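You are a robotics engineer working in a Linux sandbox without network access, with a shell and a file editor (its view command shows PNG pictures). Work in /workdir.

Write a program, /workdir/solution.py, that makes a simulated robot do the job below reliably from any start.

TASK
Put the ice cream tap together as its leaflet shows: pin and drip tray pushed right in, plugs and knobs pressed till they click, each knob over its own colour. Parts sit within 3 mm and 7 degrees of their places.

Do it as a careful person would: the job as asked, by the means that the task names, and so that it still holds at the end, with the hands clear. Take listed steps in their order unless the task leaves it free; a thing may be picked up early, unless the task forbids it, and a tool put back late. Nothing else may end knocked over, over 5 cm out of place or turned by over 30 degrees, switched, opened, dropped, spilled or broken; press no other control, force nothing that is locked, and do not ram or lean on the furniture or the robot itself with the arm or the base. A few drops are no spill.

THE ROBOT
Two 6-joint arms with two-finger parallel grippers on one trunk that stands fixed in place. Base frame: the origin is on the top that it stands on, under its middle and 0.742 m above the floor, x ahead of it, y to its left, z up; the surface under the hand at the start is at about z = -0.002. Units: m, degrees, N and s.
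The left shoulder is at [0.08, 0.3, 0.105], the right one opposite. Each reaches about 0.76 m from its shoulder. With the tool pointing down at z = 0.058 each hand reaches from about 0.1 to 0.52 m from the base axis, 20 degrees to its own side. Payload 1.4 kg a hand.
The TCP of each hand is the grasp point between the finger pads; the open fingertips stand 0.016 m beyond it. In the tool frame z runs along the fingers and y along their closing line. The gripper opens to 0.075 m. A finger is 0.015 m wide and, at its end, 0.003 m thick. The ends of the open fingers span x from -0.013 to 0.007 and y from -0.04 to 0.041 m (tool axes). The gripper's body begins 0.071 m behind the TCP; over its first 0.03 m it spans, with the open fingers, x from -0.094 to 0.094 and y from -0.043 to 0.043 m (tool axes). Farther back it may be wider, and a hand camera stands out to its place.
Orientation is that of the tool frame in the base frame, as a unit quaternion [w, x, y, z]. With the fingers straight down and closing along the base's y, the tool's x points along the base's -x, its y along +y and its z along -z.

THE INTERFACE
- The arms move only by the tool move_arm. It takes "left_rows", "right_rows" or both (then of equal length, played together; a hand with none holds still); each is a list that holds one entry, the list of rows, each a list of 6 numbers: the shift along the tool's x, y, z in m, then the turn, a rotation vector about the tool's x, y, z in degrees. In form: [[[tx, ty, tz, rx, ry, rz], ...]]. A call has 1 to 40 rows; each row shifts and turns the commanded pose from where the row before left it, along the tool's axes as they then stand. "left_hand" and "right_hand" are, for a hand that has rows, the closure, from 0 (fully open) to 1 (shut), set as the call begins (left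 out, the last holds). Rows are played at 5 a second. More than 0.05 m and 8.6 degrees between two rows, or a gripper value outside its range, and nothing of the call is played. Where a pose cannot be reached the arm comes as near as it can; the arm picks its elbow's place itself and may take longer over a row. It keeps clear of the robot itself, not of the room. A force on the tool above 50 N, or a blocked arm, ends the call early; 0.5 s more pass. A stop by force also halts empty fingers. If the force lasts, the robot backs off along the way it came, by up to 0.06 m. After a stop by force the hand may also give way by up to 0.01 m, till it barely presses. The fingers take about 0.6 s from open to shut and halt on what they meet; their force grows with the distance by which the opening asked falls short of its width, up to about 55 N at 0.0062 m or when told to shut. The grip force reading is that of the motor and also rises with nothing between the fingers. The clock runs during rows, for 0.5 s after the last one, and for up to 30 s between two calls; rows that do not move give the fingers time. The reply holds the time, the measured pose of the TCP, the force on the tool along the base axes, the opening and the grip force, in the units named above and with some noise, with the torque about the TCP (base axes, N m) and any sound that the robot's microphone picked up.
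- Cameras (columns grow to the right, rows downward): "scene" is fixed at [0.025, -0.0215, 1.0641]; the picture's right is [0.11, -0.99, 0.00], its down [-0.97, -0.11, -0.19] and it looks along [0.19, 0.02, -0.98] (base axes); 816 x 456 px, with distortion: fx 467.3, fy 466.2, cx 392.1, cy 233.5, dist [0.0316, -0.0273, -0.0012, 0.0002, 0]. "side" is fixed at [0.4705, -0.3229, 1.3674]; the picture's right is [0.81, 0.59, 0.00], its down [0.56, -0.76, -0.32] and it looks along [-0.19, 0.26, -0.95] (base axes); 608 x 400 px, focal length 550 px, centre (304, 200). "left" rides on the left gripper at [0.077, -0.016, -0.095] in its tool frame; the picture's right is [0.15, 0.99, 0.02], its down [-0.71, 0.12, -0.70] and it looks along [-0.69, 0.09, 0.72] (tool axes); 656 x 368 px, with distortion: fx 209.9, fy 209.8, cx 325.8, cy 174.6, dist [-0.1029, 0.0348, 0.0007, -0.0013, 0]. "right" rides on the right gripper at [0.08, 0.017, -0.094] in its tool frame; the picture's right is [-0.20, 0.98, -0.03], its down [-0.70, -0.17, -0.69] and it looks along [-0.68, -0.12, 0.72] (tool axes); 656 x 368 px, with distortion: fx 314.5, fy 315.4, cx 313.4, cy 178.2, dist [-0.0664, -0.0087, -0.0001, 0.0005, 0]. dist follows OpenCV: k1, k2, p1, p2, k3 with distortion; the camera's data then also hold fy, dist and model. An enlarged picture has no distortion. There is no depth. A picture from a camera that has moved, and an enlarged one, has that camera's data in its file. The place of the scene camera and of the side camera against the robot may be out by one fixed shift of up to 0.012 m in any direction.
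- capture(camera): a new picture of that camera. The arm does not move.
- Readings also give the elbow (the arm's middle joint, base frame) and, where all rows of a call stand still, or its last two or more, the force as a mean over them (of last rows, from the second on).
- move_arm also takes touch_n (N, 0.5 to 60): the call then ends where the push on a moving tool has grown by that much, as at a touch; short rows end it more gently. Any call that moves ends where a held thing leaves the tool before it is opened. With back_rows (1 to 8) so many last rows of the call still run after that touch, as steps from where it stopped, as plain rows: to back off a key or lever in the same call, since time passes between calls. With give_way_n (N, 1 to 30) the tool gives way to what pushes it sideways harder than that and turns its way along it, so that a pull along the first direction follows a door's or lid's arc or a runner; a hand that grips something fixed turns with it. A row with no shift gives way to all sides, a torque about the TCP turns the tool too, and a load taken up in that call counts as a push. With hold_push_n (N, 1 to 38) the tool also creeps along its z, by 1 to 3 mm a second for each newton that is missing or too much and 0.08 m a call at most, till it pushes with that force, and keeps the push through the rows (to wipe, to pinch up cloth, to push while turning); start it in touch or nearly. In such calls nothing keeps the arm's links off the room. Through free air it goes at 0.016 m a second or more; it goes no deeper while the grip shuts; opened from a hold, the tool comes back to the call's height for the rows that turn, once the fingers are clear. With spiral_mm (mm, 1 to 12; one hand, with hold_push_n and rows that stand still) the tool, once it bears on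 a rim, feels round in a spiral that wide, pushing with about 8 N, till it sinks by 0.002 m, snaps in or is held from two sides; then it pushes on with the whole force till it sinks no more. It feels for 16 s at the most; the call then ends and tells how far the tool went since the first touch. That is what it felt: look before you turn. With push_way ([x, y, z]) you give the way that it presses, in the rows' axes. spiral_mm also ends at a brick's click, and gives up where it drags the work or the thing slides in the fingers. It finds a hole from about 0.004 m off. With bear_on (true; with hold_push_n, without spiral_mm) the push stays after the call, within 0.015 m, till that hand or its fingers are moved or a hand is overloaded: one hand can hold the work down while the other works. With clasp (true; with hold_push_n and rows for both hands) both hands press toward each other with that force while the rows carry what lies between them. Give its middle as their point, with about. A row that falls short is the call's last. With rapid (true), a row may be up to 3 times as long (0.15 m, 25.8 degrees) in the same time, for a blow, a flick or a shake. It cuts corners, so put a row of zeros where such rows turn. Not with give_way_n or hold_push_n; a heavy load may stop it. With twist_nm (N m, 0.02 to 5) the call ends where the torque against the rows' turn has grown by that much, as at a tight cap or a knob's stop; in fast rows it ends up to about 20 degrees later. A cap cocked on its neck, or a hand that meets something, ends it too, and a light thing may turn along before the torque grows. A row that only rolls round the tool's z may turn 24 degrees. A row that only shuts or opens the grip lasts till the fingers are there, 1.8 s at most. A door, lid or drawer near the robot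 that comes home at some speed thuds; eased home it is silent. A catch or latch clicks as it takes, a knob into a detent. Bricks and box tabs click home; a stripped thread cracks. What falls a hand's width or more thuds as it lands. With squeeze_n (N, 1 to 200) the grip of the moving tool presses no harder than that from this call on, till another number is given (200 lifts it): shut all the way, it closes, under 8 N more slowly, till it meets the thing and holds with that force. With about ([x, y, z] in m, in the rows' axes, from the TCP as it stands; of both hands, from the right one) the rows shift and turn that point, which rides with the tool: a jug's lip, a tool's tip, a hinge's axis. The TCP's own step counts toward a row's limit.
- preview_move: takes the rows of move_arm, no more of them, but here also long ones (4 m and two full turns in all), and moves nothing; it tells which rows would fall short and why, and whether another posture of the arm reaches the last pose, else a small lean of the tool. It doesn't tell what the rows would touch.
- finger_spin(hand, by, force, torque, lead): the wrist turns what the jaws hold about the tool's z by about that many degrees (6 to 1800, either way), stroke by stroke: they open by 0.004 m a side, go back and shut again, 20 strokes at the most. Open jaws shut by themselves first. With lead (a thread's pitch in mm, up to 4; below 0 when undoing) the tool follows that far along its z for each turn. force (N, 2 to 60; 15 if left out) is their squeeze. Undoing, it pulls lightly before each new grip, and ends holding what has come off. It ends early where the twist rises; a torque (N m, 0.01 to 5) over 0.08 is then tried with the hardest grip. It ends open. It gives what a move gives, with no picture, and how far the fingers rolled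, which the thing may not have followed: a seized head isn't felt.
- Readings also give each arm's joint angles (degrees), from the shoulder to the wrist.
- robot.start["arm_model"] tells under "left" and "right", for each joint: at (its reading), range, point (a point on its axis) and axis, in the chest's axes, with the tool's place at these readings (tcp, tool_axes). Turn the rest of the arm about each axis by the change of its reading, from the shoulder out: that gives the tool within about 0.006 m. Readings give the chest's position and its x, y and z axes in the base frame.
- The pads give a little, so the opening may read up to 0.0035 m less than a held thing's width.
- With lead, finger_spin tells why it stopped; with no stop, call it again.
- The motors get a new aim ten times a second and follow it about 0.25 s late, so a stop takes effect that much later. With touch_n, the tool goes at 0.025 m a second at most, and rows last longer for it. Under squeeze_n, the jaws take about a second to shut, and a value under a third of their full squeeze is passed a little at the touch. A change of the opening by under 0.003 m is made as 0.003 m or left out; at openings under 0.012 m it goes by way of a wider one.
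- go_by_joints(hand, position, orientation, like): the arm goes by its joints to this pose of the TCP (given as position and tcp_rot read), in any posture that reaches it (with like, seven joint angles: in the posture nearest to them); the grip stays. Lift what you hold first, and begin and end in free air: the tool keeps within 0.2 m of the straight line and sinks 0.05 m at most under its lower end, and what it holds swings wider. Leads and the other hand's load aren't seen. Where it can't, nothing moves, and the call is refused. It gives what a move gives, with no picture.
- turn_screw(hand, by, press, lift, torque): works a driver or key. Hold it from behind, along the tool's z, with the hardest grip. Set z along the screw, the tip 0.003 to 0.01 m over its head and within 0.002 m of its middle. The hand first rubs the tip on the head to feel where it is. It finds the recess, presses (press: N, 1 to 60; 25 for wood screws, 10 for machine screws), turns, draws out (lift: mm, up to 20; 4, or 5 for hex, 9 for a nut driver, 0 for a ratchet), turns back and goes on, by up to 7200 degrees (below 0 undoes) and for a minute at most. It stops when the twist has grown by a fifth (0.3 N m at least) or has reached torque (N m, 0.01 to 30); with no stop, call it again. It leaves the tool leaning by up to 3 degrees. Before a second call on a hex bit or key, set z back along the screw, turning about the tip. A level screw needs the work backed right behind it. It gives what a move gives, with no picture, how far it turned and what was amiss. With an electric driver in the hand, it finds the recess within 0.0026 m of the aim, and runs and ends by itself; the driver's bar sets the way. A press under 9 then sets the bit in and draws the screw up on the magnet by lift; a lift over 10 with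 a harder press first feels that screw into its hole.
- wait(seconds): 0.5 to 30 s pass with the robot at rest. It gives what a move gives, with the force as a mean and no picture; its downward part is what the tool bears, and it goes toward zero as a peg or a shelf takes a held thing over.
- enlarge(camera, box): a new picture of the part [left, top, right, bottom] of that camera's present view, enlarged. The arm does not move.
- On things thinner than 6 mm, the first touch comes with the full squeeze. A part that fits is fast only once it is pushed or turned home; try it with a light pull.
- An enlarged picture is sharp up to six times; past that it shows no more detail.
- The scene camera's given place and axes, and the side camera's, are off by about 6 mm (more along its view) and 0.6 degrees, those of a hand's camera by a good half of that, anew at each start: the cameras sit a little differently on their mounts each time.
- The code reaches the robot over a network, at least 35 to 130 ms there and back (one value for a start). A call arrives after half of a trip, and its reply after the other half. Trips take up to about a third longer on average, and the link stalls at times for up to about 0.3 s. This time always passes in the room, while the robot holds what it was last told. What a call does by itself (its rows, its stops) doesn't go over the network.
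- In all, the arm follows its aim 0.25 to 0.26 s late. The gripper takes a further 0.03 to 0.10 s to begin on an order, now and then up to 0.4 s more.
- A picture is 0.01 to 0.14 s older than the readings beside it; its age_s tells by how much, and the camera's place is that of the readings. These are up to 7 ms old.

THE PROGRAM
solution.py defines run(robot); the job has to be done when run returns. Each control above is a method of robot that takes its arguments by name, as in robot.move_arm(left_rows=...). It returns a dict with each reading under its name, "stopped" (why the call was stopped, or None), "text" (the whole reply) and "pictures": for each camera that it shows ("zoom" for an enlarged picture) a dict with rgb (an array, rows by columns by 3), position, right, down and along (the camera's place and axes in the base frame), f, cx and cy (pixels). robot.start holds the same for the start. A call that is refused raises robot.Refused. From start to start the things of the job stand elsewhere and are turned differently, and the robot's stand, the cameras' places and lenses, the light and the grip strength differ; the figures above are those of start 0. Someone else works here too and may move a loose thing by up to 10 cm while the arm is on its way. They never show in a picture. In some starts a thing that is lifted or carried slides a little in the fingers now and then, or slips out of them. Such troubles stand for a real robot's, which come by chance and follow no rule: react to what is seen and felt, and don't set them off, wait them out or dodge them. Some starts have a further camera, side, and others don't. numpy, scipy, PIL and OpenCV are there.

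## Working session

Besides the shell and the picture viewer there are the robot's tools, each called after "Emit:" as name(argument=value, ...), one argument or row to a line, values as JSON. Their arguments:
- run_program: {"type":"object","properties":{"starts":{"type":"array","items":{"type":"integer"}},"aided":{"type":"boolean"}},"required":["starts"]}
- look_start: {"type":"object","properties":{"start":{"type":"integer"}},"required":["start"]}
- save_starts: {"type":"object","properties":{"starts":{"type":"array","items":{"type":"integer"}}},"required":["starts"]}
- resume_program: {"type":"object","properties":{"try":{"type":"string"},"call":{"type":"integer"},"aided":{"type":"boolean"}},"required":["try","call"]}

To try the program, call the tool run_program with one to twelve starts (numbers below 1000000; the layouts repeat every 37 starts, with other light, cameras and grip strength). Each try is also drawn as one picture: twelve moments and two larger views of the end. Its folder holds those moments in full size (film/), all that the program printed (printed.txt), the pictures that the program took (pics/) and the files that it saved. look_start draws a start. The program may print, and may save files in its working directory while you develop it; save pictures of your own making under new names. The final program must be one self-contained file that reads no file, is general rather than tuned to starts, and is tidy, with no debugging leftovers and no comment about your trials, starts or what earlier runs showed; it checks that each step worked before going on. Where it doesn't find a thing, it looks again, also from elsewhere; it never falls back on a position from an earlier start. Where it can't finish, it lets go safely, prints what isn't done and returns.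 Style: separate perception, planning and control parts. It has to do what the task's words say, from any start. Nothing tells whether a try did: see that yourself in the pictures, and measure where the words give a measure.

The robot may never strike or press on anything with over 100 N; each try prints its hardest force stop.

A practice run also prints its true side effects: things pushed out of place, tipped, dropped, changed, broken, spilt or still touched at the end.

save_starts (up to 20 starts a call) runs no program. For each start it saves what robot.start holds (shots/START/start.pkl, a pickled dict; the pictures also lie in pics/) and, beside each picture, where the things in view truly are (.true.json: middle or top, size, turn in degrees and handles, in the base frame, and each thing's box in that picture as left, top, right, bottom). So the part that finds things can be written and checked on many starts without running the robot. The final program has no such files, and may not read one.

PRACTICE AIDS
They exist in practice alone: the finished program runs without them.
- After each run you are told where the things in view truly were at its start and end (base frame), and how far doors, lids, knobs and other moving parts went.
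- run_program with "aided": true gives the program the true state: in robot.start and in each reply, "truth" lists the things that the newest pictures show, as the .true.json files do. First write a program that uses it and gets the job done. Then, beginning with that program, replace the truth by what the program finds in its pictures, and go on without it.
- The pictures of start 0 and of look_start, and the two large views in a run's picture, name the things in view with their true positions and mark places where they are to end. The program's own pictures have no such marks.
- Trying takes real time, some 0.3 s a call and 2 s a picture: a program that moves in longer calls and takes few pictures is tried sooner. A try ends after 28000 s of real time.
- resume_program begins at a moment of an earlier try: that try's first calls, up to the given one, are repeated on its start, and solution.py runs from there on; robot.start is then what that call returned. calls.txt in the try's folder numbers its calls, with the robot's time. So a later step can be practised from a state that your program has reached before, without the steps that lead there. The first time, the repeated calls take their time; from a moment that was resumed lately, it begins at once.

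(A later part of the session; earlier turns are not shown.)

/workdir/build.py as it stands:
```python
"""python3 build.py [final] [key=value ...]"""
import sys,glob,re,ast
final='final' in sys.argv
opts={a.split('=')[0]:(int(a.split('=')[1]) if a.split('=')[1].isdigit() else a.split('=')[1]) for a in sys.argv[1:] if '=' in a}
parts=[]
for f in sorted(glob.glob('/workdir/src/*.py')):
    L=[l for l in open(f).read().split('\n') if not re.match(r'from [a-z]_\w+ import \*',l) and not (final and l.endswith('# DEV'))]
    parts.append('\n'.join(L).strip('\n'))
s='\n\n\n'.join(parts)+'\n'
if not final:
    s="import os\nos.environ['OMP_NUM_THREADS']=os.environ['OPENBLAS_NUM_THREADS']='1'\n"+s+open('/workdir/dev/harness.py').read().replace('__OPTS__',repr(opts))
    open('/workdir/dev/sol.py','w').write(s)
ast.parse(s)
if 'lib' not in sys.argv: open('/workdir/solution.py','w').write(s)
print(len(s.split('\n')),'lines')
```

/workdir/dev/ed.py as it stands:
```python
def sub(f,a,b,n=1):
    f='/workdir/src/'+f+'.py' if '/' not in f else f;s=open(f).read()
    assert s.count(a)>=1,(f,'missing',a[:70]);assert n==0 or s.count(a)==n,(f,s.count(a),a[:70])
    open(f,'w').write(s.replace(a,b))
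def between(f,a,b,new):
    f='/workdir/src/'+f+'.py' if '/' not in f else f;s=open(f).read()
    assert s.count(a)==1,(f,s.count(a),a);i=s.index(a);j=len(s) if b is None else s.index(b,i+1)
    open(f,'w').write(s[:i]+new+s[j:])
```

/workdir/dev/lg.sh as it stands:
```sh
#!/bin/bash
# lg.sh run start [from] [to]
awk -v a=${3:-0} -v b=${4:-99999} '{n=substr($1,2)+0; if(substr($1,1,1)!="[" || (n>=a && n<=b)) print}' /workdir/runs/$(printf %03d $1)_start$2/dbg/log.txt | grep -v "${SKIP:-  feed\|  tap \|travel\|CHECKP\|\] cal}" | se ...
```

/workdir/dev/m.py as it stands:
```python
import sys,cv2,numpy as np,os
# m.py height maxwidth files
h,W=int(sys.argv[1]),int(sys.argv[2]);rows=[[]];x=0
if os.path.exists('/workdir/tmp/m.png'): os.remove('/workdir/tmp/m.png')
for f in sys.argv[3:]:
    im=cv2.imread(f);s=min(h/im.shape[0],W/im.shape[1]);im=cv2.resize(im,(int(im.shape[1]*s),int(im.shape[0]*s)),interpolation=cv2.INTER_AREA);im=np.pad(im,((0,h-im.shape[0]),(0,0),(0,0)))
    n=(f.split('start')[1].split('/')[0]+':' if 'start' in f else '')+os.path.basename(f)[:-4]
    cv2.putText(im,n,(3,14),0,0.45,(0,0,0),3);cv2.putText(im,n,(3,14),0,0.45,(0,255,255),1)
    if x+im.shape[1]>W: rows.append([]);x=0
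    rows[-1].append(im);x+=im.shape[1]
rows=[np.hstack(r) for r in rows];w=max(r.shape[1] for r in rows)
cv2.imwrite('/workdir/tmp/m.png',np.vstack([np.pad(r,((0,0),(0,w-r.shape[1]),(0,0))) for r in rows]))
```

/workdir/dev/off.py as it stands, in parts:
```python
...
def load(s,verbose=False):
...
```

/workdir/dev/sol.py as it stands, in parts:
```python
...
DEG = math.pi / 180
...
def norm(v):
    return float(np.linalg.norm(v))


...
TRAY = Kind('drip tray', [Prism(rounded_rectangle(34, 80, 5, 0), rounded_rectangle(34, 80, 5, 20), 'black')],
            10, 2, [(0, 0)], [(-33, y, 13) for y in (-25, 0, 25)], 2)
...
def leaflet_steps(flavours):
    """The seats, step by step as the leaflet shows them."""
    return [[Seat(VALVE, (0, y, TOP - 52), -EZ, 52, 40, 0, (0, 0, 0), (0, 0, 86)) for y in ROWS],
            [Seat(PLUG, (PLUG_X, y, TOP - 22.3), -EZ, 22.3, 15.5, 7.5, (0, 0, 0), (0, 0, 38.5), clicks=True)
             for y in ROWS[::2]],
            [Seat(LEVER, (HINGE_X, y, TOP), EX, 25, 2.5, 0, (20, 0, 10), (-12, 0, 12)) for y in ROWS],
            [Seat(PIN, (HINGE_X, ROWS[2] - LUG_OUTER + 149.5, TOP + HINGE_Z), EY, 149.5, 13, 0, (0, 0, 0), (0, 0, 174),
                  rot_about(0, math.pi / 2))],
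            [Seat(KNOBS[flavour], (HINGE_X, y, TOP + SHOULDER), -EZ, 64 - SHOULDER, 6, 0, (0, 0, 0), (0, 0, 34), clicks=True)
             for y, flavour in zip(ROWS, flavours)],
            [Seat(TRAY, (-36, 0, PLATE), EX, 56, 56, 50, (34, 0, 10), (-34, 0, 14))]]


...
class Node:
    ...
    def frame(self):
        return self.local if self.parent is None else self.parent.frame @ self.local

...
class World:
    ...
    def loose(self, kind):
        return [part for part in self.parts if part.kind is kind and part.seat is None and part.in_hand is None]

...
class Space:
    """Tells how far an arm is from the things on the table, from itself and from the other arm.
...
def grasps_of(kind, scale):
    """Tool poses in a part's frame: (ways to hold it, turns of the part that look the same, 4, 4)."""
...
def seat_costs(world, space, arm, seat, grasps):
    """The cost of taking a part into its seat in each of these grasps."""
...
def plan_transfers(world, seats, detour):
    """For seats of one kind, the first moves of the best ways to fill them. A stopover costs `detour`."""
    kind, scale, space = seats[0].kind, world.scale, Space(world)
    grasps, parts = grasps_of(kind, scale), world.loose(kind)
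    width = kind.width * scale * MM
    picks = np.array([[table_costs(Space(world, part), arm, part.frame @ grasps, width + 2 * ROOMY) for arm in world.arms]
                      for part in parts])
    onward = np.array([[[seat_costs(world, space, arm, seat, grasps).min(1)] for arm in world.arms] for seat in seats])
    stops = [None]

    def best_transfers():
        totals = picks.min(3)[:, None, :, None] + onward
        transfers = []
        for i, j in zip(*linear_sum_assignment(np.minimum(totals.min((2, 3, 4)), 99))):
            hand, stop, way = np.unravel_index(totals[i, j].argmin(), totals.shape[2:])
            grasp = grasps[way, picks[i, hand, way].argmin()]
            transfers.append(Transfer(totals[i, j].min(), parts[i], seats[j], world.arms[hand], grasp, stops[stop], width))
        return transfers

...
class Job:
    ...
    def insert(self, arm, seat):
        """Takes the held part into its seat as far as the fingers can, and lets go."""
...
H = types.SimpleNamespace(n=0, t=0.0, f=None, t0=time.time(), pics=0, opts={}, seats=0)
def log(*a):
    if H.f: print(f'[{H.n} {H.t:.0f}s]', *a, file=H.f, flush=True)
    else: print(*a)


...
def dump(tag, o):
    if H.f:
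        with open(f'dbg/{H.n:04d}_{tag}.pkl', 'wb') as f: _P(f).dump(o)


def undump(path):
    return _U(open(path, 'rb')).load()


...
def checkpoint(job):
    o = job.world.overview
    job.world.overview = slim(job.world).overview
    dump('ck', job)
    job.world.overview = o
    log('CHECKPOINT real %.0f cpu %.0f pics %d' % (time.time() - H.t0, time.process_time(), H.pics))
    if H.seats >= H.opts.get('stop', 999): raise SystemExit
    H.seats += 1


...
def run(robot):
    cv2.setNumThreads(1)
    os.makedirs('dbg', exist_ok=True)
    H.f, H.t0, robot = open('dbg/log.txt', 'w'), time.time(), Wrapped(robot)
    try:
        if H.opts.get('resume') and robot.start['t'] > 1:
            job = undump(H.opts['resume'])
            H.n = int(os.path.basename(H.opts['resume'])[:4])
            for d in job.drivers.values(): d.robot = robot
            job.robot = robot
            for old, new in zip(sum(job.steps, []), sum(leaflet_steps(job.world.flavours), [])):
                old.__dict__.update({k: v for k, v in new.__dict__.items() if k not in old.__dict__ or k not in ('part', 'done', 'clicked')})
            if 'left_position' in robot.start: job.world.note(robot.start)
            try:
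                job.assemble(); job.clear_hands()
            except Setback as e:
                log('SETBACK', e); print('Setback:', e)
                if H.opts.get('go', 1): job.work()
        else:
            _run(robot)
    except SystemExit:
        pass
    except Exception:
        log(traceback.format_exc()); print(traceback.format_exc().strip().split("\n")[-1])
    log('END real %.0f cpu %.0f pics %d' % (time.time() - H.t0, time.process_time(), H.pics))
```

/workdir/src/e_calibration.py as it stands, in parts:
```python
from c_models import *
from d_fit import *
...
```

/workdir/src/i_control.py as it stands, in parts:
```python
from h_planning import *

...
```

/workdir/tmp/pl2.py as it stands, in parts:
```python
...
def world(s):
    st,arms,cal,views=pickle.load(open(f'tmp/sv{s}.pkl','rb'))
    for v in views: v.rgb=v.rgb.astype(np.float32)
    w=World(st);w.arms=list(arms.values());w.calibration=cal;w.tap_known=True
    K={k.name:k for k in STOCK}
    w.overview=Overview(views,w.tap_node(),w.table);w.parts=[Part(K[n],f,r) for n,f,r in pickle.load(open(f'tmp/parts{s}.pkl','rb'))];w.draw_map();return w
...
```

```bash
cd /workdir && python3 -c "
import json,glob
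for f in glob.glob('shots/0/pics/*scene*.true.json')+glob.glob('shots/0/*scene*.true.json'):
    d=json.load(open(f))
    for x in (d if isinstance(d,list) else d.get('things',d)): print(x)
"; tail -5 runs/015_start0/printed.txt; ls runs/015_start0
```

```text
{'name': 'draw valve', 'centre': [0.157, 0.192, 0.041], 'size': [0.026, 0.026, 0.085], 'yaw': -23.0, 'tilt': 0, 'foot_top_z': [-0.002, 0.083], 'box': [293, 248, 312, 264]}
{'name': 'draw lever', 'centre': [0.191, 0.241, 0.03], 'size': [0.02, 0.038, 0.063], 'yaw': 77.0, 'tilt': 0, 'foot_top_z': [-0.002, 0.061], 'box': [281, 232, 295, 250]}
{'name': 'draw valve', 'centre': [0.434, 0.16, 0.041], 'size': [0.026, 0.026, 0.085], 'yaw': 148.0, 'tilt': 0, 'foot_top_z': [-0.002, 0.083], 'box': [328, 126, 344, 151]}
{'name': 'draw lever', 'centre': [0.126, -0.024, 0.03], 'size': [0.02, 0.038, 0.063], 'yaw': -4.0, 'tilt': 0, 'foot_top_z': [-0.002, 0.061], 'box': [391, 279, 410, 290]}
{'name': 'draw valve', 'centre': [0.331, -0.132, 0.041], 'size': [0.026, 0.026, 0.085], 'yaw': 38.0, 'tilt': 0, 'foot_top_z': [-0.002, 0.083], 'box': [451, 186, 468, 207]}
{'name': 'draw lever', 'centre': [0.505, -0.099, 0.03], 'size': [0.02, 0.038, 0.063], 'yaw': -20.0, 'tilt': 0, 'foot_top_z': [-0.002, 0.061], 'box': [442, 119, 460, 137]}
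{'name': 'pivot pin', 'centre': [0.385, -0.19, 0.005], 'size': [0.171, 0.018, 0.018], 'yaw': -172.0, 'tilt': 3, 'foot_top_z': [-0.008, 0.018], 'box': [481, 147, 491, 218]}
{'name': 'drip tray', 'centre': [0.228, 0.001, 0.008], 'size': [0.158, 0.067, 0.02], 'yaw': -73.0, 'tilt': 0, 'foot_top_z': [-0.002, 0.018], 'box': [358, 217, 431, 258]}
{'name': 'lever knob', 'centre': [0.44, 0.299, 0.015], 'size': [0.025, 0.025, 0.033], 'yaw': 136.0, 'tilt': 0, 'foot_top_z': [-0.002, 0.032], 'box': [273, 128, 286, 142]}
{'name': 'lever knob', 'centre': [0.286, 0.232, 0.011], 'size': [0.025, 0.025, 0.033], 'yaw': 29.0, 'tilt': 90, 'foot_top_z': [-0.002, 0.023], 'box': [291, 193, 305, 210]}
{'name': 'lever knob', 'centre': [0.248, 0.164, 0.011], 'size': [0.025, 0.025, 0.033], 'yaw': 163.0, 'tilt': 90, 'foot_top_z': [-0.002, 0.023], 'box': [317, 212, 332, 229]}
{'name': 'bleed plug', 'centre': [0.197, -0.158, 0.017], 'size': [0.022, 0.022, 0.038], 'yaw': 73.0, 'tilt': 0, 'foot_top_z': [-0.002, 0.037], 'box': [459, 253, 470, 263]}
{'name': 'bleed plug', 'centre': [0.37, 0.171, 0.008], 'size': [0.022, 0.022, 0.038], 'yaw': -67.0, 'tilt': 83, 'foot_top_z': [-0.005, 0.022], 'box': [320, 165, 338, 176]}
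{'name': 'spindle nut', 'centre': [0.287, 0.335, 0.009], 'size': [0.029, 0.029, 0.021], 'yaw': 130.0, 'tilt': 0, 'foot_top_z': [-0.002, 0.019], 'box': [245, 189, 260, 202]}
{'name': 'sump filter', 'centre': [0.356, 0.428, 0.026], 'size': [0.051, 0.051, 0.055], 'yaw': 149.0, 'tilt': 0, 'foot_top_z': [-0.002, 0.054], 'box': [219, 149, 230, 173]}
{'name': 'pump roller', 'centre': [0.301, -0.432, 0.055], 'size': [0.019, 0.019, 0.023], 'yaw': 138.0, 'tilt': 0, 'foot_top_z': [0.044, 0.067]}
Setback: the lever does not go in
Setback: the tap is not where it was
Setback: the tap is not in sight
calls.txt
dbg
film
film.png
pics
printed.txt
solution.py
```

```bash
cd /workdir && ls runs/002_start0/pics runs/003_start0/pics | head -60; ls runs/002_start0 runs/003_start0
```

```text
runs/002_start0/pics:
000_left.json
000_left.png
000_right.json
000_right.png
000_scene.json
000_scene.png
000_side.json
000_side.png
001_zoom.json
001_zoom.png
002_zoom.json
002_zoom.png
003_zoom.json
003_zoom.png
004_zoom.json
004_zoom.png
005_zoom.json
005_zoom.png
006_zoom.json
006_zoom.png
007_zoom.json
007_zoom.png
008_zoom.json
008_zoom.png
009_zoom.json
009_zoom.png

runs/003_start0/pics:
000_left.json
000_left.png
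000_right.json
000_right.png
000_scene.json
000_scene.png
000_side.json
000_side.png
047_left.json
047_left.png
048_zoom.json
048_zoom.png
runs/002_start0:
all.png
body.png
calls.txt
film
film.png
leaf.png
leafa.png
leafb.png
leafc.png
leafd.png
pics
printed.txt
sbody.png
sleaf.png
solution.py

runs/003_start0:
calls.txt
film
film.png
pics
printed.txt
solution.py
```

```bash
cd /workdir && python3 dev/m.py 420 1500 runs/002_start0/leaf{a,b,c,d}.png
```

```text
(no output)
```

View /workdir/tmp/m.png

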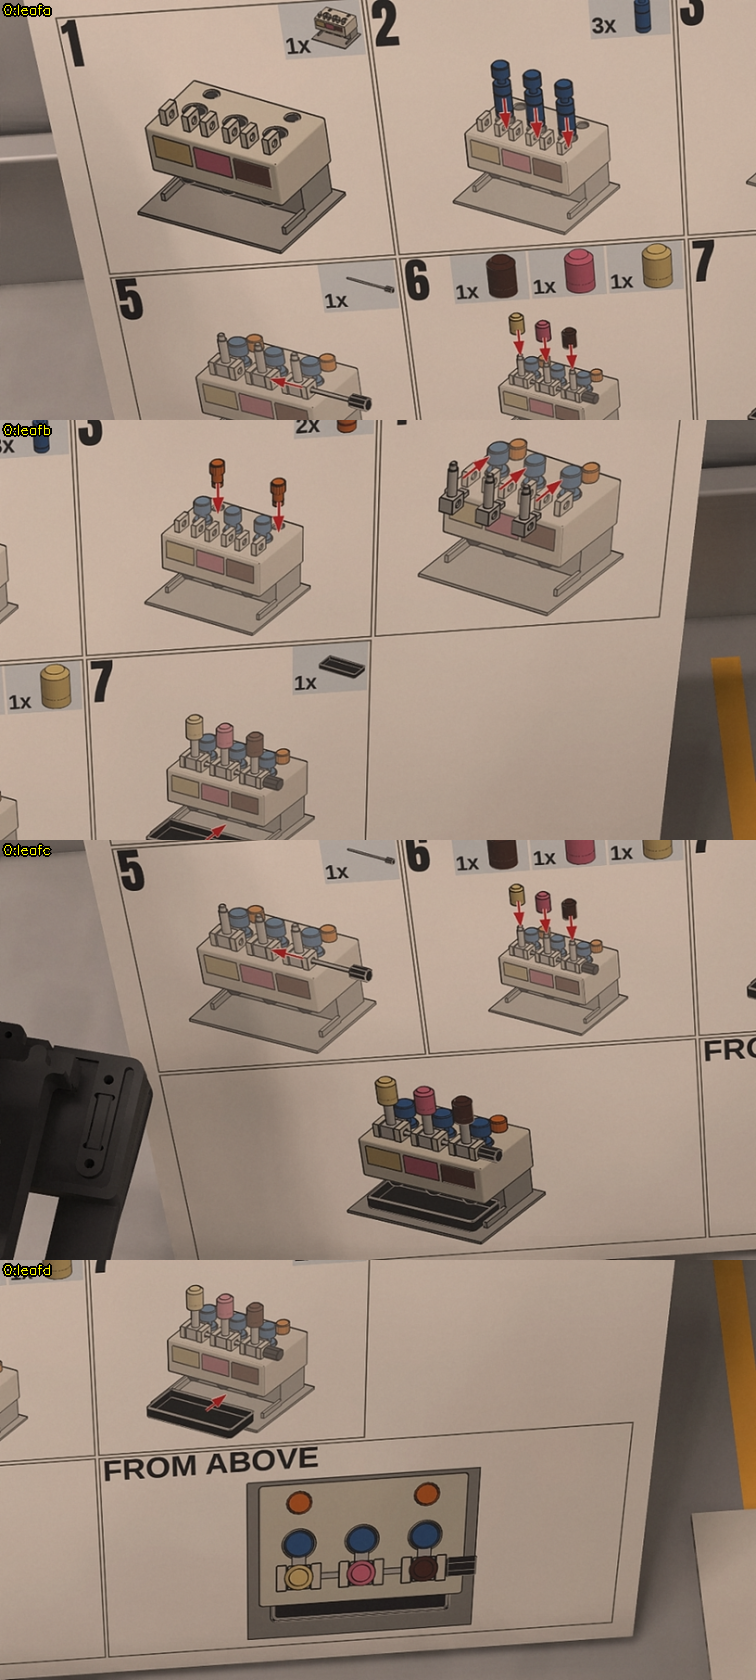

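```bash
cd /workdir && cat > tmp/e.py <<'E'
import sys;sys.path.insert(0,'/workdir/dev')
from ed import *
sub('c_models',"EY, 149.5, 13, 0, (0, 0, 0)","EY, 149.5, 13, 8, (0, 0, 0)")
sub('h_planning',"""    stops = [None]

    def best""","""    if np.isinf(onward).all():
        return []
    stops = [None]

    def best""")
sub('/workdir/dev/harness.py',"""            job = undump(H.opts['resume'])
            H.n = int(os.path.basename(H.opts['resume'])[:4])
""","""            paths = ['/workdir/runs/%03d_start%d/dbg/%04d_ck.pkl' % tuple(map(int, p.split(':'))) for p in H.opts['resume'].split(',')]
            job, path = min(((undump(p), p) for p in paths), key=lambda jp: sum(norm(a.read[:3, 3] - robot.start[a.hand + '_position']) for a in jp[0].world.arms) if 'left_position' in robot.start else abs(getattr(jp[0], 'at', 0) - robot.start['t']))
            H.n = 0 + int(os.path.basename(path)[:4])
            log('resumed', path, robot.start['t'], list(robot.start))
""")
sub('/workdir/dev/harness.py',"""    dump('ck', job)""","""    job.at = H.t
    dump('ck', job)""")
E
python3 tmp/e.py; python3 build.py resume=15:0:682 go=0; cat > tmp/p.py <<'E'
import sys;sys.path.insert(0,'/workdir/dev')
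from sol import *
import sol
for f in ('0/dbg/0682','5/dbg/0579'):
    job=undump(f'runs/015_start{f}_ck.pkl');w=job.world;t0=time.time()
    for st in (3,4,5):
      for s in leaflet_steps(w.flavours)[st]:
        ts=plan_transfers(w,[s],2.5)
        for t in ts: print(s.kind.name,round(t.cost,1),t.arm.hand,round(math.atan2(-t.grasp[2, 0], -t.grasp[2, 2]) / DEG),t.stopover and len(t.stopover),round(time.time()-t0))
E
python3 tmp/p.py; sed -n '680,684p' runs/015_start0/calls.txt | cut -c1-200
```

```text
2642 lines
pin 4.4 right -70 None 0
vanilla knob 0.9 left 30 None 1
berry knob 1.4 left 90 None 1
cocoa knob 2.3 left -70 None 1
pin 10.2 right -90 1 1
vanilla knob 1.5 left -60 None 1
berry knob 5.0 left 100 None 2
cocoa knob 0.8 left 173 72 4
680 1019.2 s move_arm
681 1019.4 s enlarge
682 1019.6 s enlarge
683 1021.8 s move_arm
684 1025.2 s move_arm
```

```bash
cd /workdir && cat > tmp/p.py <<'E'
import sys;sys.path.insert(0,'/workdir/dev')
from sol import *
import sol
for f in ('0/dbg/0682','5/dbg/0579','2/dbg/0321','7/dbg/0332','9/dbg/0275'):
    job=undump(f'runs/015_start{f}_ck.pkl');w=job.world;t0=time.time()
    s=leaflet_steps(w.flavours)[5][0]
    print(f,w.calibration.state[:5],[(p.frame[:3,3],p.support) for p in w.loose(TRAY)])
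    g=grasps_of(TRAY,w.scale)
    for arm in w.arms:
        print(arm.hand,seat_costs(w,Space(w),arm,s,g).min(1).round(1))
E
python3 tmp/p.py
```

```text
0/dbg/0682 [ 0.392  0.017 -0.002  0.183  0.982] [(array([ 0.234, -0.001, -0.004]), 0.7558046882598821)]
left [inf inf inf inf inf inf inf inf inf inf inf inf inf inf inf inf inf inf inf inf inf inf inf inf inf inf inf inf inf inf inf inf inf inf inf inf inf inf inf inf inf inf inf inf inf inf inf inf]
right [inf inf inf inf inf inf inf inf inf inf inf inf inf inf inf inf inf inf inf inf inf inf inf inf inf inf inf inf inf inf inf inf inf inf inf inf inf inf inf inf inf inf inf inf inf inf inf inf]
5/dbg/0579 [ 0.42  -0.022 -0.004  0.262  0.95 ] [(array([ 0.285, -0.091, -0.005]), 0.5783918842296359)]
left [inf inf inf inf inf inf inf inf inf inf inf inf inf inf inf inf inf inf inf inf inf inf inf inf inf inf inf inf inf inf inf inf inf inf inf inf inf inf inf inf inf inf inf inf inf inf inf inf]
right [inf inf inf inf inf inf inf inf inf inf inf inf inf inf inf inf inf inf inf inf inf inf inf inf inf inf inf inf inf inf inf inf inf inf inf inf inf inf inf inf inf inf inf inf inf inf inf inf]
2/dbg/0321 [ 0.378 -0.038 -0.01   0.022  0.994] [(array([ 0.157, -0.026, -0.01 ]), 0.5882664000110626)]
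left [inf inf inf inf inf inf inf inf inf inf inf inf inf inf inf inf inf inf inf inf inf inf inf inf inf inf inf inf inf inf inf inf inf inf inf inf inf inf inf inf inf inf inf inf inf inf inf inf]
right [inf inf inf inf inf inf inf inf inf inf inf inf inf inf inf inf inf inf inf inf inf inf inf inf inf inf inf inf inf inf inf inf inf inf inf inf inf inf inf inf inf inf inf inf inf inf inf inf]
7/dbg/0332 [ 0.416 -0.108 -0.002  0.212  1.077] [(array([ 0.248, -0.137, -0.005]), 0.42026086008575536)]
left [inf inf inf inf inf inf inf inf inf inf inf inf inf inf inf inf inf inf inf inf inf inf inf inf inf inf inf inf inf inf inf inf inf inf inf inf inf inf inf inf inf inf inf inf inf inf inf inf]
right [inf inf inf inf inf inf inf inf inf inf inf inf inf inf inf inf inf inf inf inf inf inf inf inf inf inf inf inf inf inf inf inf inf inf inf inf inf inf inf inf inf inf inf inf inf inf inf inf]
9/dbg/0275 [ 0.405 -0.007 -0.003  0.016  1.004] [(array([ 0.138, -0.042, -0.005]), 0.7971612139869365)]
left [inf inf inf 1.3 1.2 1.1 1.9 inf inf inf inf inf inf inf inf inf inf inf 3.2 2.2 2.6 inf inf inf inf inf inf inf inf inf inf inf inf inf inf inf inf inf inf inf inf inf inf inf inf inf inf inf]
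right [inf inf inf inf inf inf inf inf inf inf inf inf 2.8 1.2 1.2 inf inf inf inf inf inf inf inf inf inf inf inf inf inf inf 3.3 3.1 inf inf inf inf inf inf inf inf inf inf inf inf inf inf inf inf]
```

Emit:
resume_program(
  try="015_start0",
  call=682,
)

```text
start 0: the program ran to its end; ended at 1402 s after 256 calls; force stops 0; side effects: ice knob1 is still touched; picture: runs/016_start0/film.png
truly, at the start (base frame, m): draw valve middle [0.157, 0.192, 0.041], turned -23.0 degrees; draw lever middle [0.191, 0.241, 0.03], turned 77.0 degrees; draw valve middle [0.434, 0.16, 0.041], turned 148.0 degrees; draw lever middle [0.126, -0.024, 0.03], turned -4.0 degrees; draw valve middle [0.331, -0.132, 0.041], turned 38.0 degrees; draw lever middle [0.505, -0.099, 0.03], turned -20.0 degrees; pivot pin middle [0.385, -0.19, 0.005], turned -172.0 degrees; drip tray middle [0.228, 0.001, 0.008], turned -73.0 degrees; lever knob middle [0.44, 0.299, 0.015], turned 136.0 degrees; lever knob middle [0.286, 0.232, 0.011], turned 29.0 degrees; lever knob middle [0.248, 0.164, 0.011], turned 163.0 degrees; bleed plug middle [0.197, -0.158, 0.017], turned 73.0 degrees; bleed plug middle [0.37, 0.171, 0.008], turned -67.0 degrees; spindle nut middle [0.287, 0.335, 0.009], turned 130.0 degrees; sump filter middle [0.356, 0.428, 0.026], turned 149.0 degrees; pump roller middle [0.301, -0.432, 0.055], turned 138.0 degrees
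truly, at the end (base frame, m): draw valve middle [0.386, 0.02, 0.102], turned -134.0 degrees; draw lever middle [0.36, 0.017, 0.143], turned -79.0 degrees; draw valve middle [0.376, 0.073, 0.102], turned -123.0 degrees; draw lever middle [0.351, 0.068, 0.142], turned -79.0 degrees; draw valve middle [0.396, -0.033, 0.102], turned -14.0 degrees; draw lever middle [0.371, -0.038, 0.142], turned -79.0 degrees; pivot pin middle [0.356, 0.0, 0.121], turned -79.0 degrees; drip tray middle [0.228, 0.001, 0.008], turned -73.0 degrees; lever knob middle [0.44, 0.299, 0.015], turned 136.0 degrees; lever knob middle [0.353, 0.018, 0.183], turned 176.0 degrees; lever knob middle [0.364, -0.04, 0.182], turned -169.0 degrees; bleed plug middle [0.435, -0.026, 0.108], turned 87.0 degrees; bleed plug middle [0.414, 0.081, 0.108], turned 100.0 degrees; ice cream tap middle [0.371, 0.017, 0.065], turned -79.0 degrees; leaflet middle [0.622, 0.066, 0.131], turned -79.0 degrees; pump roller middle [0.246, -0.277, 0.01], turned 87.0 degrees
Setback: the left arm was stopped: stopped in row 4 (left hand): the arm was blocked (hand on something outside); the commanded pose is now the measured one
```

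```bash
cd /workdir && dev/lg.sh 16 0 | cut -c1-150
```

```text
[682 0s] resumed /workdir/runs/015_start0/dbg/0682_ck.pkl 1019.6 ['stopped', 'text', 't', 'left_position', 'left_tcp_rot', 'left_force', 'left_torque'
[682 0s] transfer pin [-33. 74.85 124.4 ] right 4.4 lean -70 None
[686 1026s] recognise pin 0.87 0 [0.317 -0.204 0.007] (0.87, ([-0.1, -0.5, 0.2, -0.1, -0.2, -0. ]))
[695 1039s] picked pin miss 3.3 width 17.3
[698 1042s] held 0.58 96 [-0.2 0.1 0.1 -0. -0.2 0.1]
[704 1054s] held 0.6 178 [-0.5 -0.2 -0.4 0. 0.2 0.1]
[704 1054s] offset [164.722 10.213 0.41 ]
[708 1059s] settled 0.7
[710 1059s] held 0.59 173 [-0.4 0.3 -0. -0. 0.1 -0.1]
[710 1059s] offset [153.653 1.062 0.145]
[747 1098s] held 0.48 44 [0.8 0.4 -0.2 -0.1 -0.3 0. ]
[747 1098s] offset [7.232 0.416 0.343]
[754 1106s] seated 0.61 80 [9.858 0.067 0.387]
[760 1118s] seated 0.49 81 [8.04 0.385 0.917]
[769 1129s] press 6.0 [1.6 -4.5 1.8] [-1.9 12.8 -1.9] [0.2 0.1 0.7]
[774 1132s] seated 0.48 64 [1.435 0.498 0.958]
[774 1132s] transfer cocoa knob [-33. -55. 169.2] left 2.1 lean -70 None
[777 1138s] recognise cocoa knob 0.79 0 [0.256 0.162 0.009] (0.79, ([-0.5, 0.1, 0. , -0.5, 0.1, 0. ]))
[783 1146s] picked cocoa knob miss 0.6 width 23.8
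[786 1149s] held 0.49 69 [0.1 -0. -0.7 -0. -0.2 -0. ]
[790 1160s] held 0.48 51 [0.1 -0.1 -0.2 0. 0. 0.1]
[790 1160s] offset [24.034 1.645 0.093]
[792 1163s] settled 0.6
[793 1163s] held 0.59 51 [0. -0. -0. -0. -0.1 -0. ]
[793 1163s] offset [12.354 0.526 0.338]
[805 1193s] held 0.58 51 [0. -0. -0. -0. -0. -0.]
[805 1193s] offset [4.167 1.293 0.88 ]
[811 1200s] seated 0.37 66 [3.817 0.084 0.178]
[819 1224s] seated 0.54 104 [2.731 1.179 0.121]
[827 1233s] press 6.0 [-2.3 -0.9 2.9] [0.1 -0.2 -6.2] [0.1 -0.1 -0.1]
[828 1235s] press 12.0 [0.5 0.6 11.3] [0.5 -1.2 -7.5] [0.1 0.4 -0. ]
[829 1236s] press 18.0 [-0.4 0.4 18.1] [-0.2 -1.9 -9.3] [0.2 0.7 -0.2]
[830 1238s] !! move_arm {'heard': 'snap'}
[830 1238s] press 24.0 [-0.3 -0.4 22.4] [-0.3 -2.6 -14.7] [0.2 1.1 -0.1]
[835 1242s] seated 0.64 106 [1.258 1.567 0.327]
[835 1242s] transfer berry knob [-33. 0. 169.2] left 1.4 lean 90 None
[838 1251s] recognise berry knob 0.74 0 [0.293 0.23 0.009] (0.74, ([-0.4, 1.2, -1.6, -0.5, -0. , 0. ]))
[845 1261s] picked berry knob miss 0.8 width 23.8
[848 1264s] held 0.72 137 [0.3 -0.1 -0.6 -0. 0.3 -0.1]
[856 1284s] held 0.7 127 [0.8 -0.4 -0.3 0. 0.1 0.3]
[856 1284s] offset [25.299 1.391 0.441]
[859 1288s] settled 0.3
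[861 1288s] held 0.57 129 [0.7 -0.5 -1.3 0. 0.2 0.2]
[861 1288s] offset [11.603 1.518 0.356]
[863 1291s] settled 0.2
[865 1291s] held 0.53 126 [0.1 0. -0.4 0.1 -0.1 0.2]
[865 1291s] offset [12.825 0.413 0.285]
[878 1317s] held 0.51 113 [0.1 0.7 0.3 0.1 0.2 0.3]
[878 1317s] offset [2.661 0.941 0.362]
[885 1324s] seated 0.46 139 [3.046 0.531 0.422]
[892 1344s] seated 0.46 107 [3.459 1.73 0.515]
[899 1353s] press 6.0 [2.3 -1.7 10.1] [0.7 -0. -6.1] [-0.2 -0.1 0.3]
[900 1354s] press 12.0 [0.7 -0.7 14.7] [1. 1.3 -7.4] [-0.4 0.3 0.3]
[901 1356s] !! move_arm {'heard': 'snap'}
[901 1356s] press 18.0 [0.5 0.1 16.6] [0.1 2.1 -9.6] [-0.5 0.8 0.4]
[906 1360s] seated 0.47 105 [1.756 0.638 0.489]
[913 1368s] press 6.0 [-3. 3.1 0.8] [0.8 0.7 -5.7] [-0.3 -0.3 0.1]
[914 1370s] press 12.0 [-5.2 4. 6.4] [0.5 1.1 -6.9] [-0.4 0.2 0.2]
[915 1371s] press 18.0 [-2.4 1.2 14.5] [0.7 2.1 -8.2] [-0.6 0.5 0.3]
[916 1373s] press 24.0 [-3.3 1.8 18.3] [0.3 3. -13.2] [-0.6 1.1 0.4]
[917 1374s] press 30.0 [-2.8 1.3 27.2] [0.7 2.5 -16. ] [-0.8 0.9 0.5]
[918 1376s] press 36.0 [-4.1 3.7 30.1] [0.6 2.8 -17.1] [-0.9 0.9 0.5]
[919 1377s] press 42.0 [-2.6 1.7 38.8] [0.5 2.8 -17.8] [-1. 1. 0.6]
[924 1383s] seated 0.46 105 [2.125 1.198 0.511]
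[931 1391s] press 6.0 [-2.7 0.9 1.6] [0.2 0.2 -6.1] [-0.1 -0.2 0.2]
[932 1393s] press 12.0 [1. -0.4 9.9] [-0.4 0.3 -7. ] [-0.3 0.1 0.3]
[933 1394s] press 18.0 [-0.9 -1.8 16.5] [-0.4 1.2 -8.6] [-0.4 0.5 0.2]
[934 1396s] press 24.0 [0.7 -0.9 21.5] [-1.1 1.8 -12.4] [-0.5 1.2 0.3]
[935 1397s] press 30.0 [0.6 -1.1 27.4] [-0.6 1.9 -16.2] [-0.6 1.2 0.3]
[936 1399s] press 36.0 [-3. 1.7 30.7] [-0.3 2.1 -17.4] [-0.9 0.6 0.4]
[937 1400s] press 42.0 [0.6 -0.3 41.1] [-0.7 2.5 -18.3] [-0.9 0.8 0.5]
[938 1402s] !! move_arm {'stopped': 'stopped in row 4 (left hand): the arm was blocked (hand on something outside); the commanded pose is now the meas
[938 1402s] SETBACK the left arm was stopped: stopped in row 4 (left hand): the arm was blocked (hand on something outside); the commanded pose is now
[938 1402s] END real 505 cpu 18 pics 42
```

View /workdir/runs/016_start0/film.png

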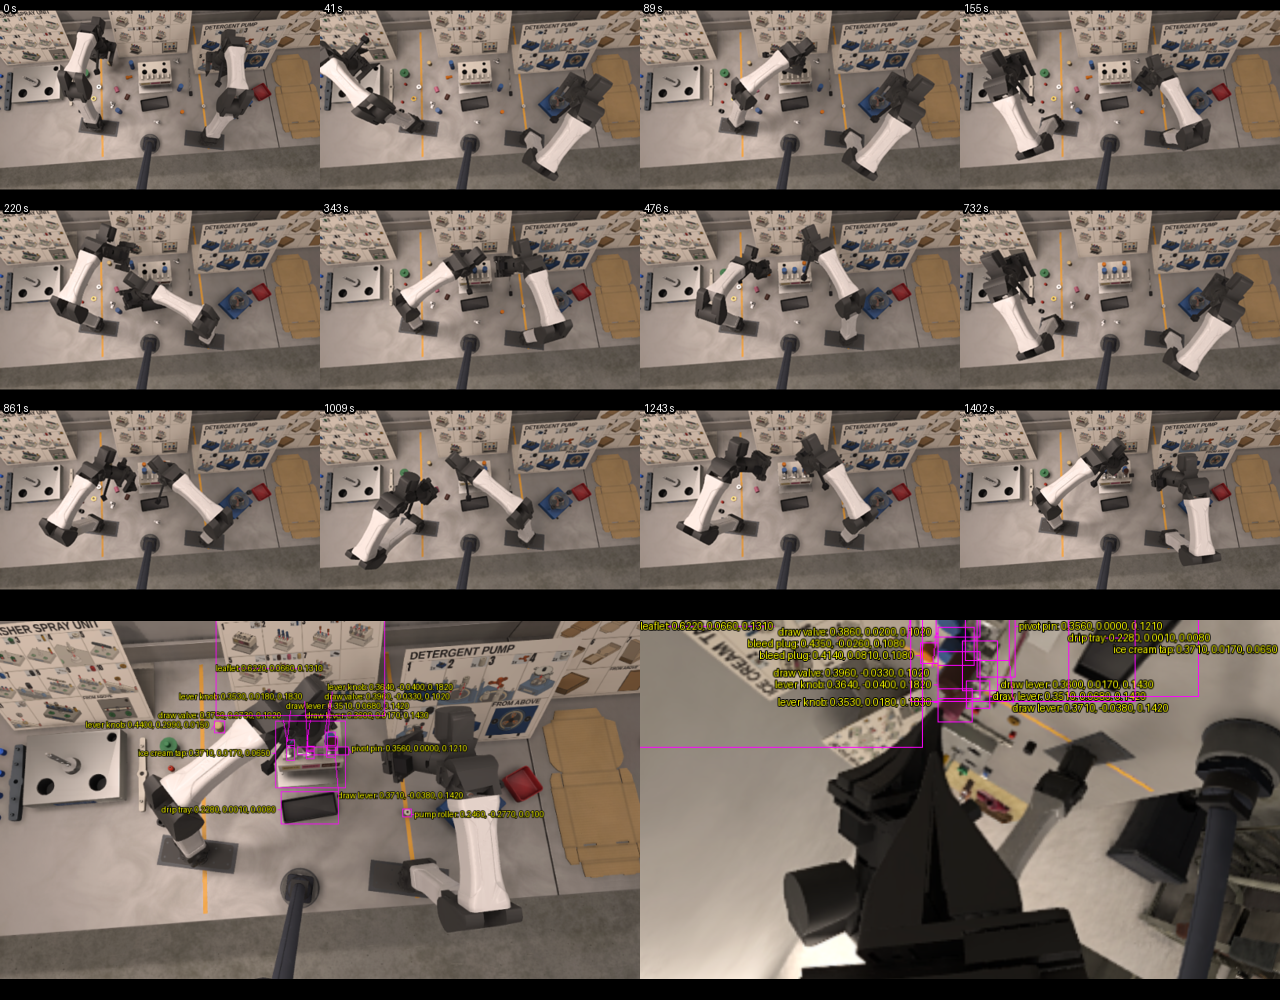

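```bash
cd /workdir && ls runs/016_start0/pics | tail -90 | grep png | tr '\n' ' '; python3 dev/m.py 480 1400 runs/016_start0/dbg/0774_seated.jpg runs/016_start0/dbg/0835_seated.jpg runs/016_start0/dbg/0906_seated.jpg
```

```text
737_zoom.png 741_zoom.png 753_zoom.png 758_zoom.png 759_zoom.png 764_zoom.png 765_zoom.png 802_zoom.png 803_zoom.png 809_zoom.png 810_zoom.png 815_zoom.png 816_zoom.png 830_zoom.png 831_zoom.png 834_zoom.png 843_zoom.png 847_zoom.png 850_zoom.png 863_zoom.png 869_zoom.png 876_zoom.png 877_zoom.png 893_zoom.png 894_zoom.png 897_zoom.png 907_zoom.png 914_zoom.png 915_zoom.png 919_zoom.png 920_zoom.png 923_zoom.png 924_zoom.png 937_zoom.png 938_zoom.png 944_zoom.png 945_zoom.png 951_zoom.png 952_zoom.png 965_zoom.png 966_zoom.png 984_zoom.png 985_zoom.png 
```

View /workdir/tmp/m.png

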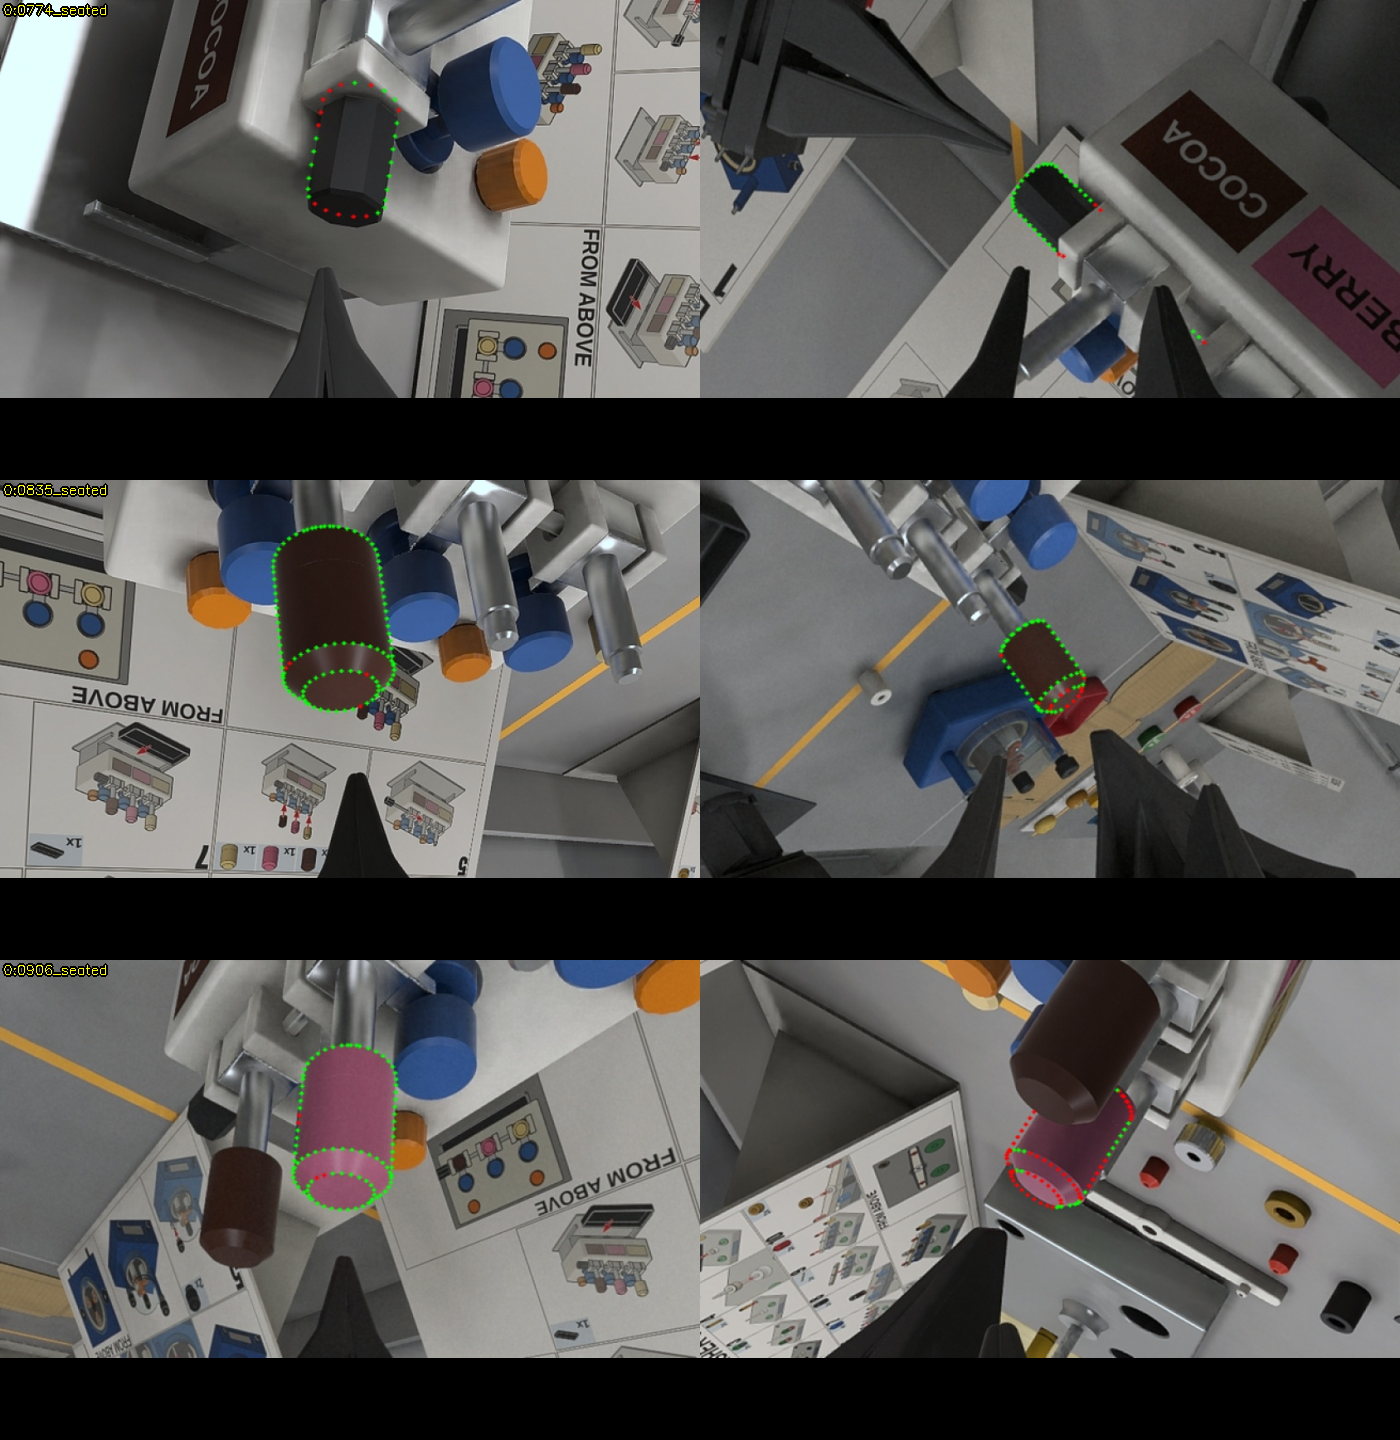

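```bash
cd /workdir && python3 -c "
import cv2,numpy as np
im=cv2.imread('runs/002_start0/leafd.png');print(im.shape)
s=im.shape[0]/420
src=np.float32([(247,1483-1260),(480.5,1467.5-1260),(470.5,1624-1260),(247.5,1639-1260)])*s
dst=np.float32([(100,50),(1100,50),(1100,50+5*160),(100,50+5*160)])
cv2.imwrite('tmp/m.png',cv2.warpPerspective(im,cv2.getPerspectiveTransform(src,dst),(1200,900),flags=cv2.INTER_CUBIC))
"; grep -h -o "'name': 'ice cream tap'[^}]*" -r runs/*/printed.txt | head -3; grep -l "ice cream tap" -r shots | head -3
```

```text
(453, 816, 3)
shots/17/pics/000_side.true.json
shots/17/pics/000_scene.true.json
shots/17/pics/000_right.true.json
```

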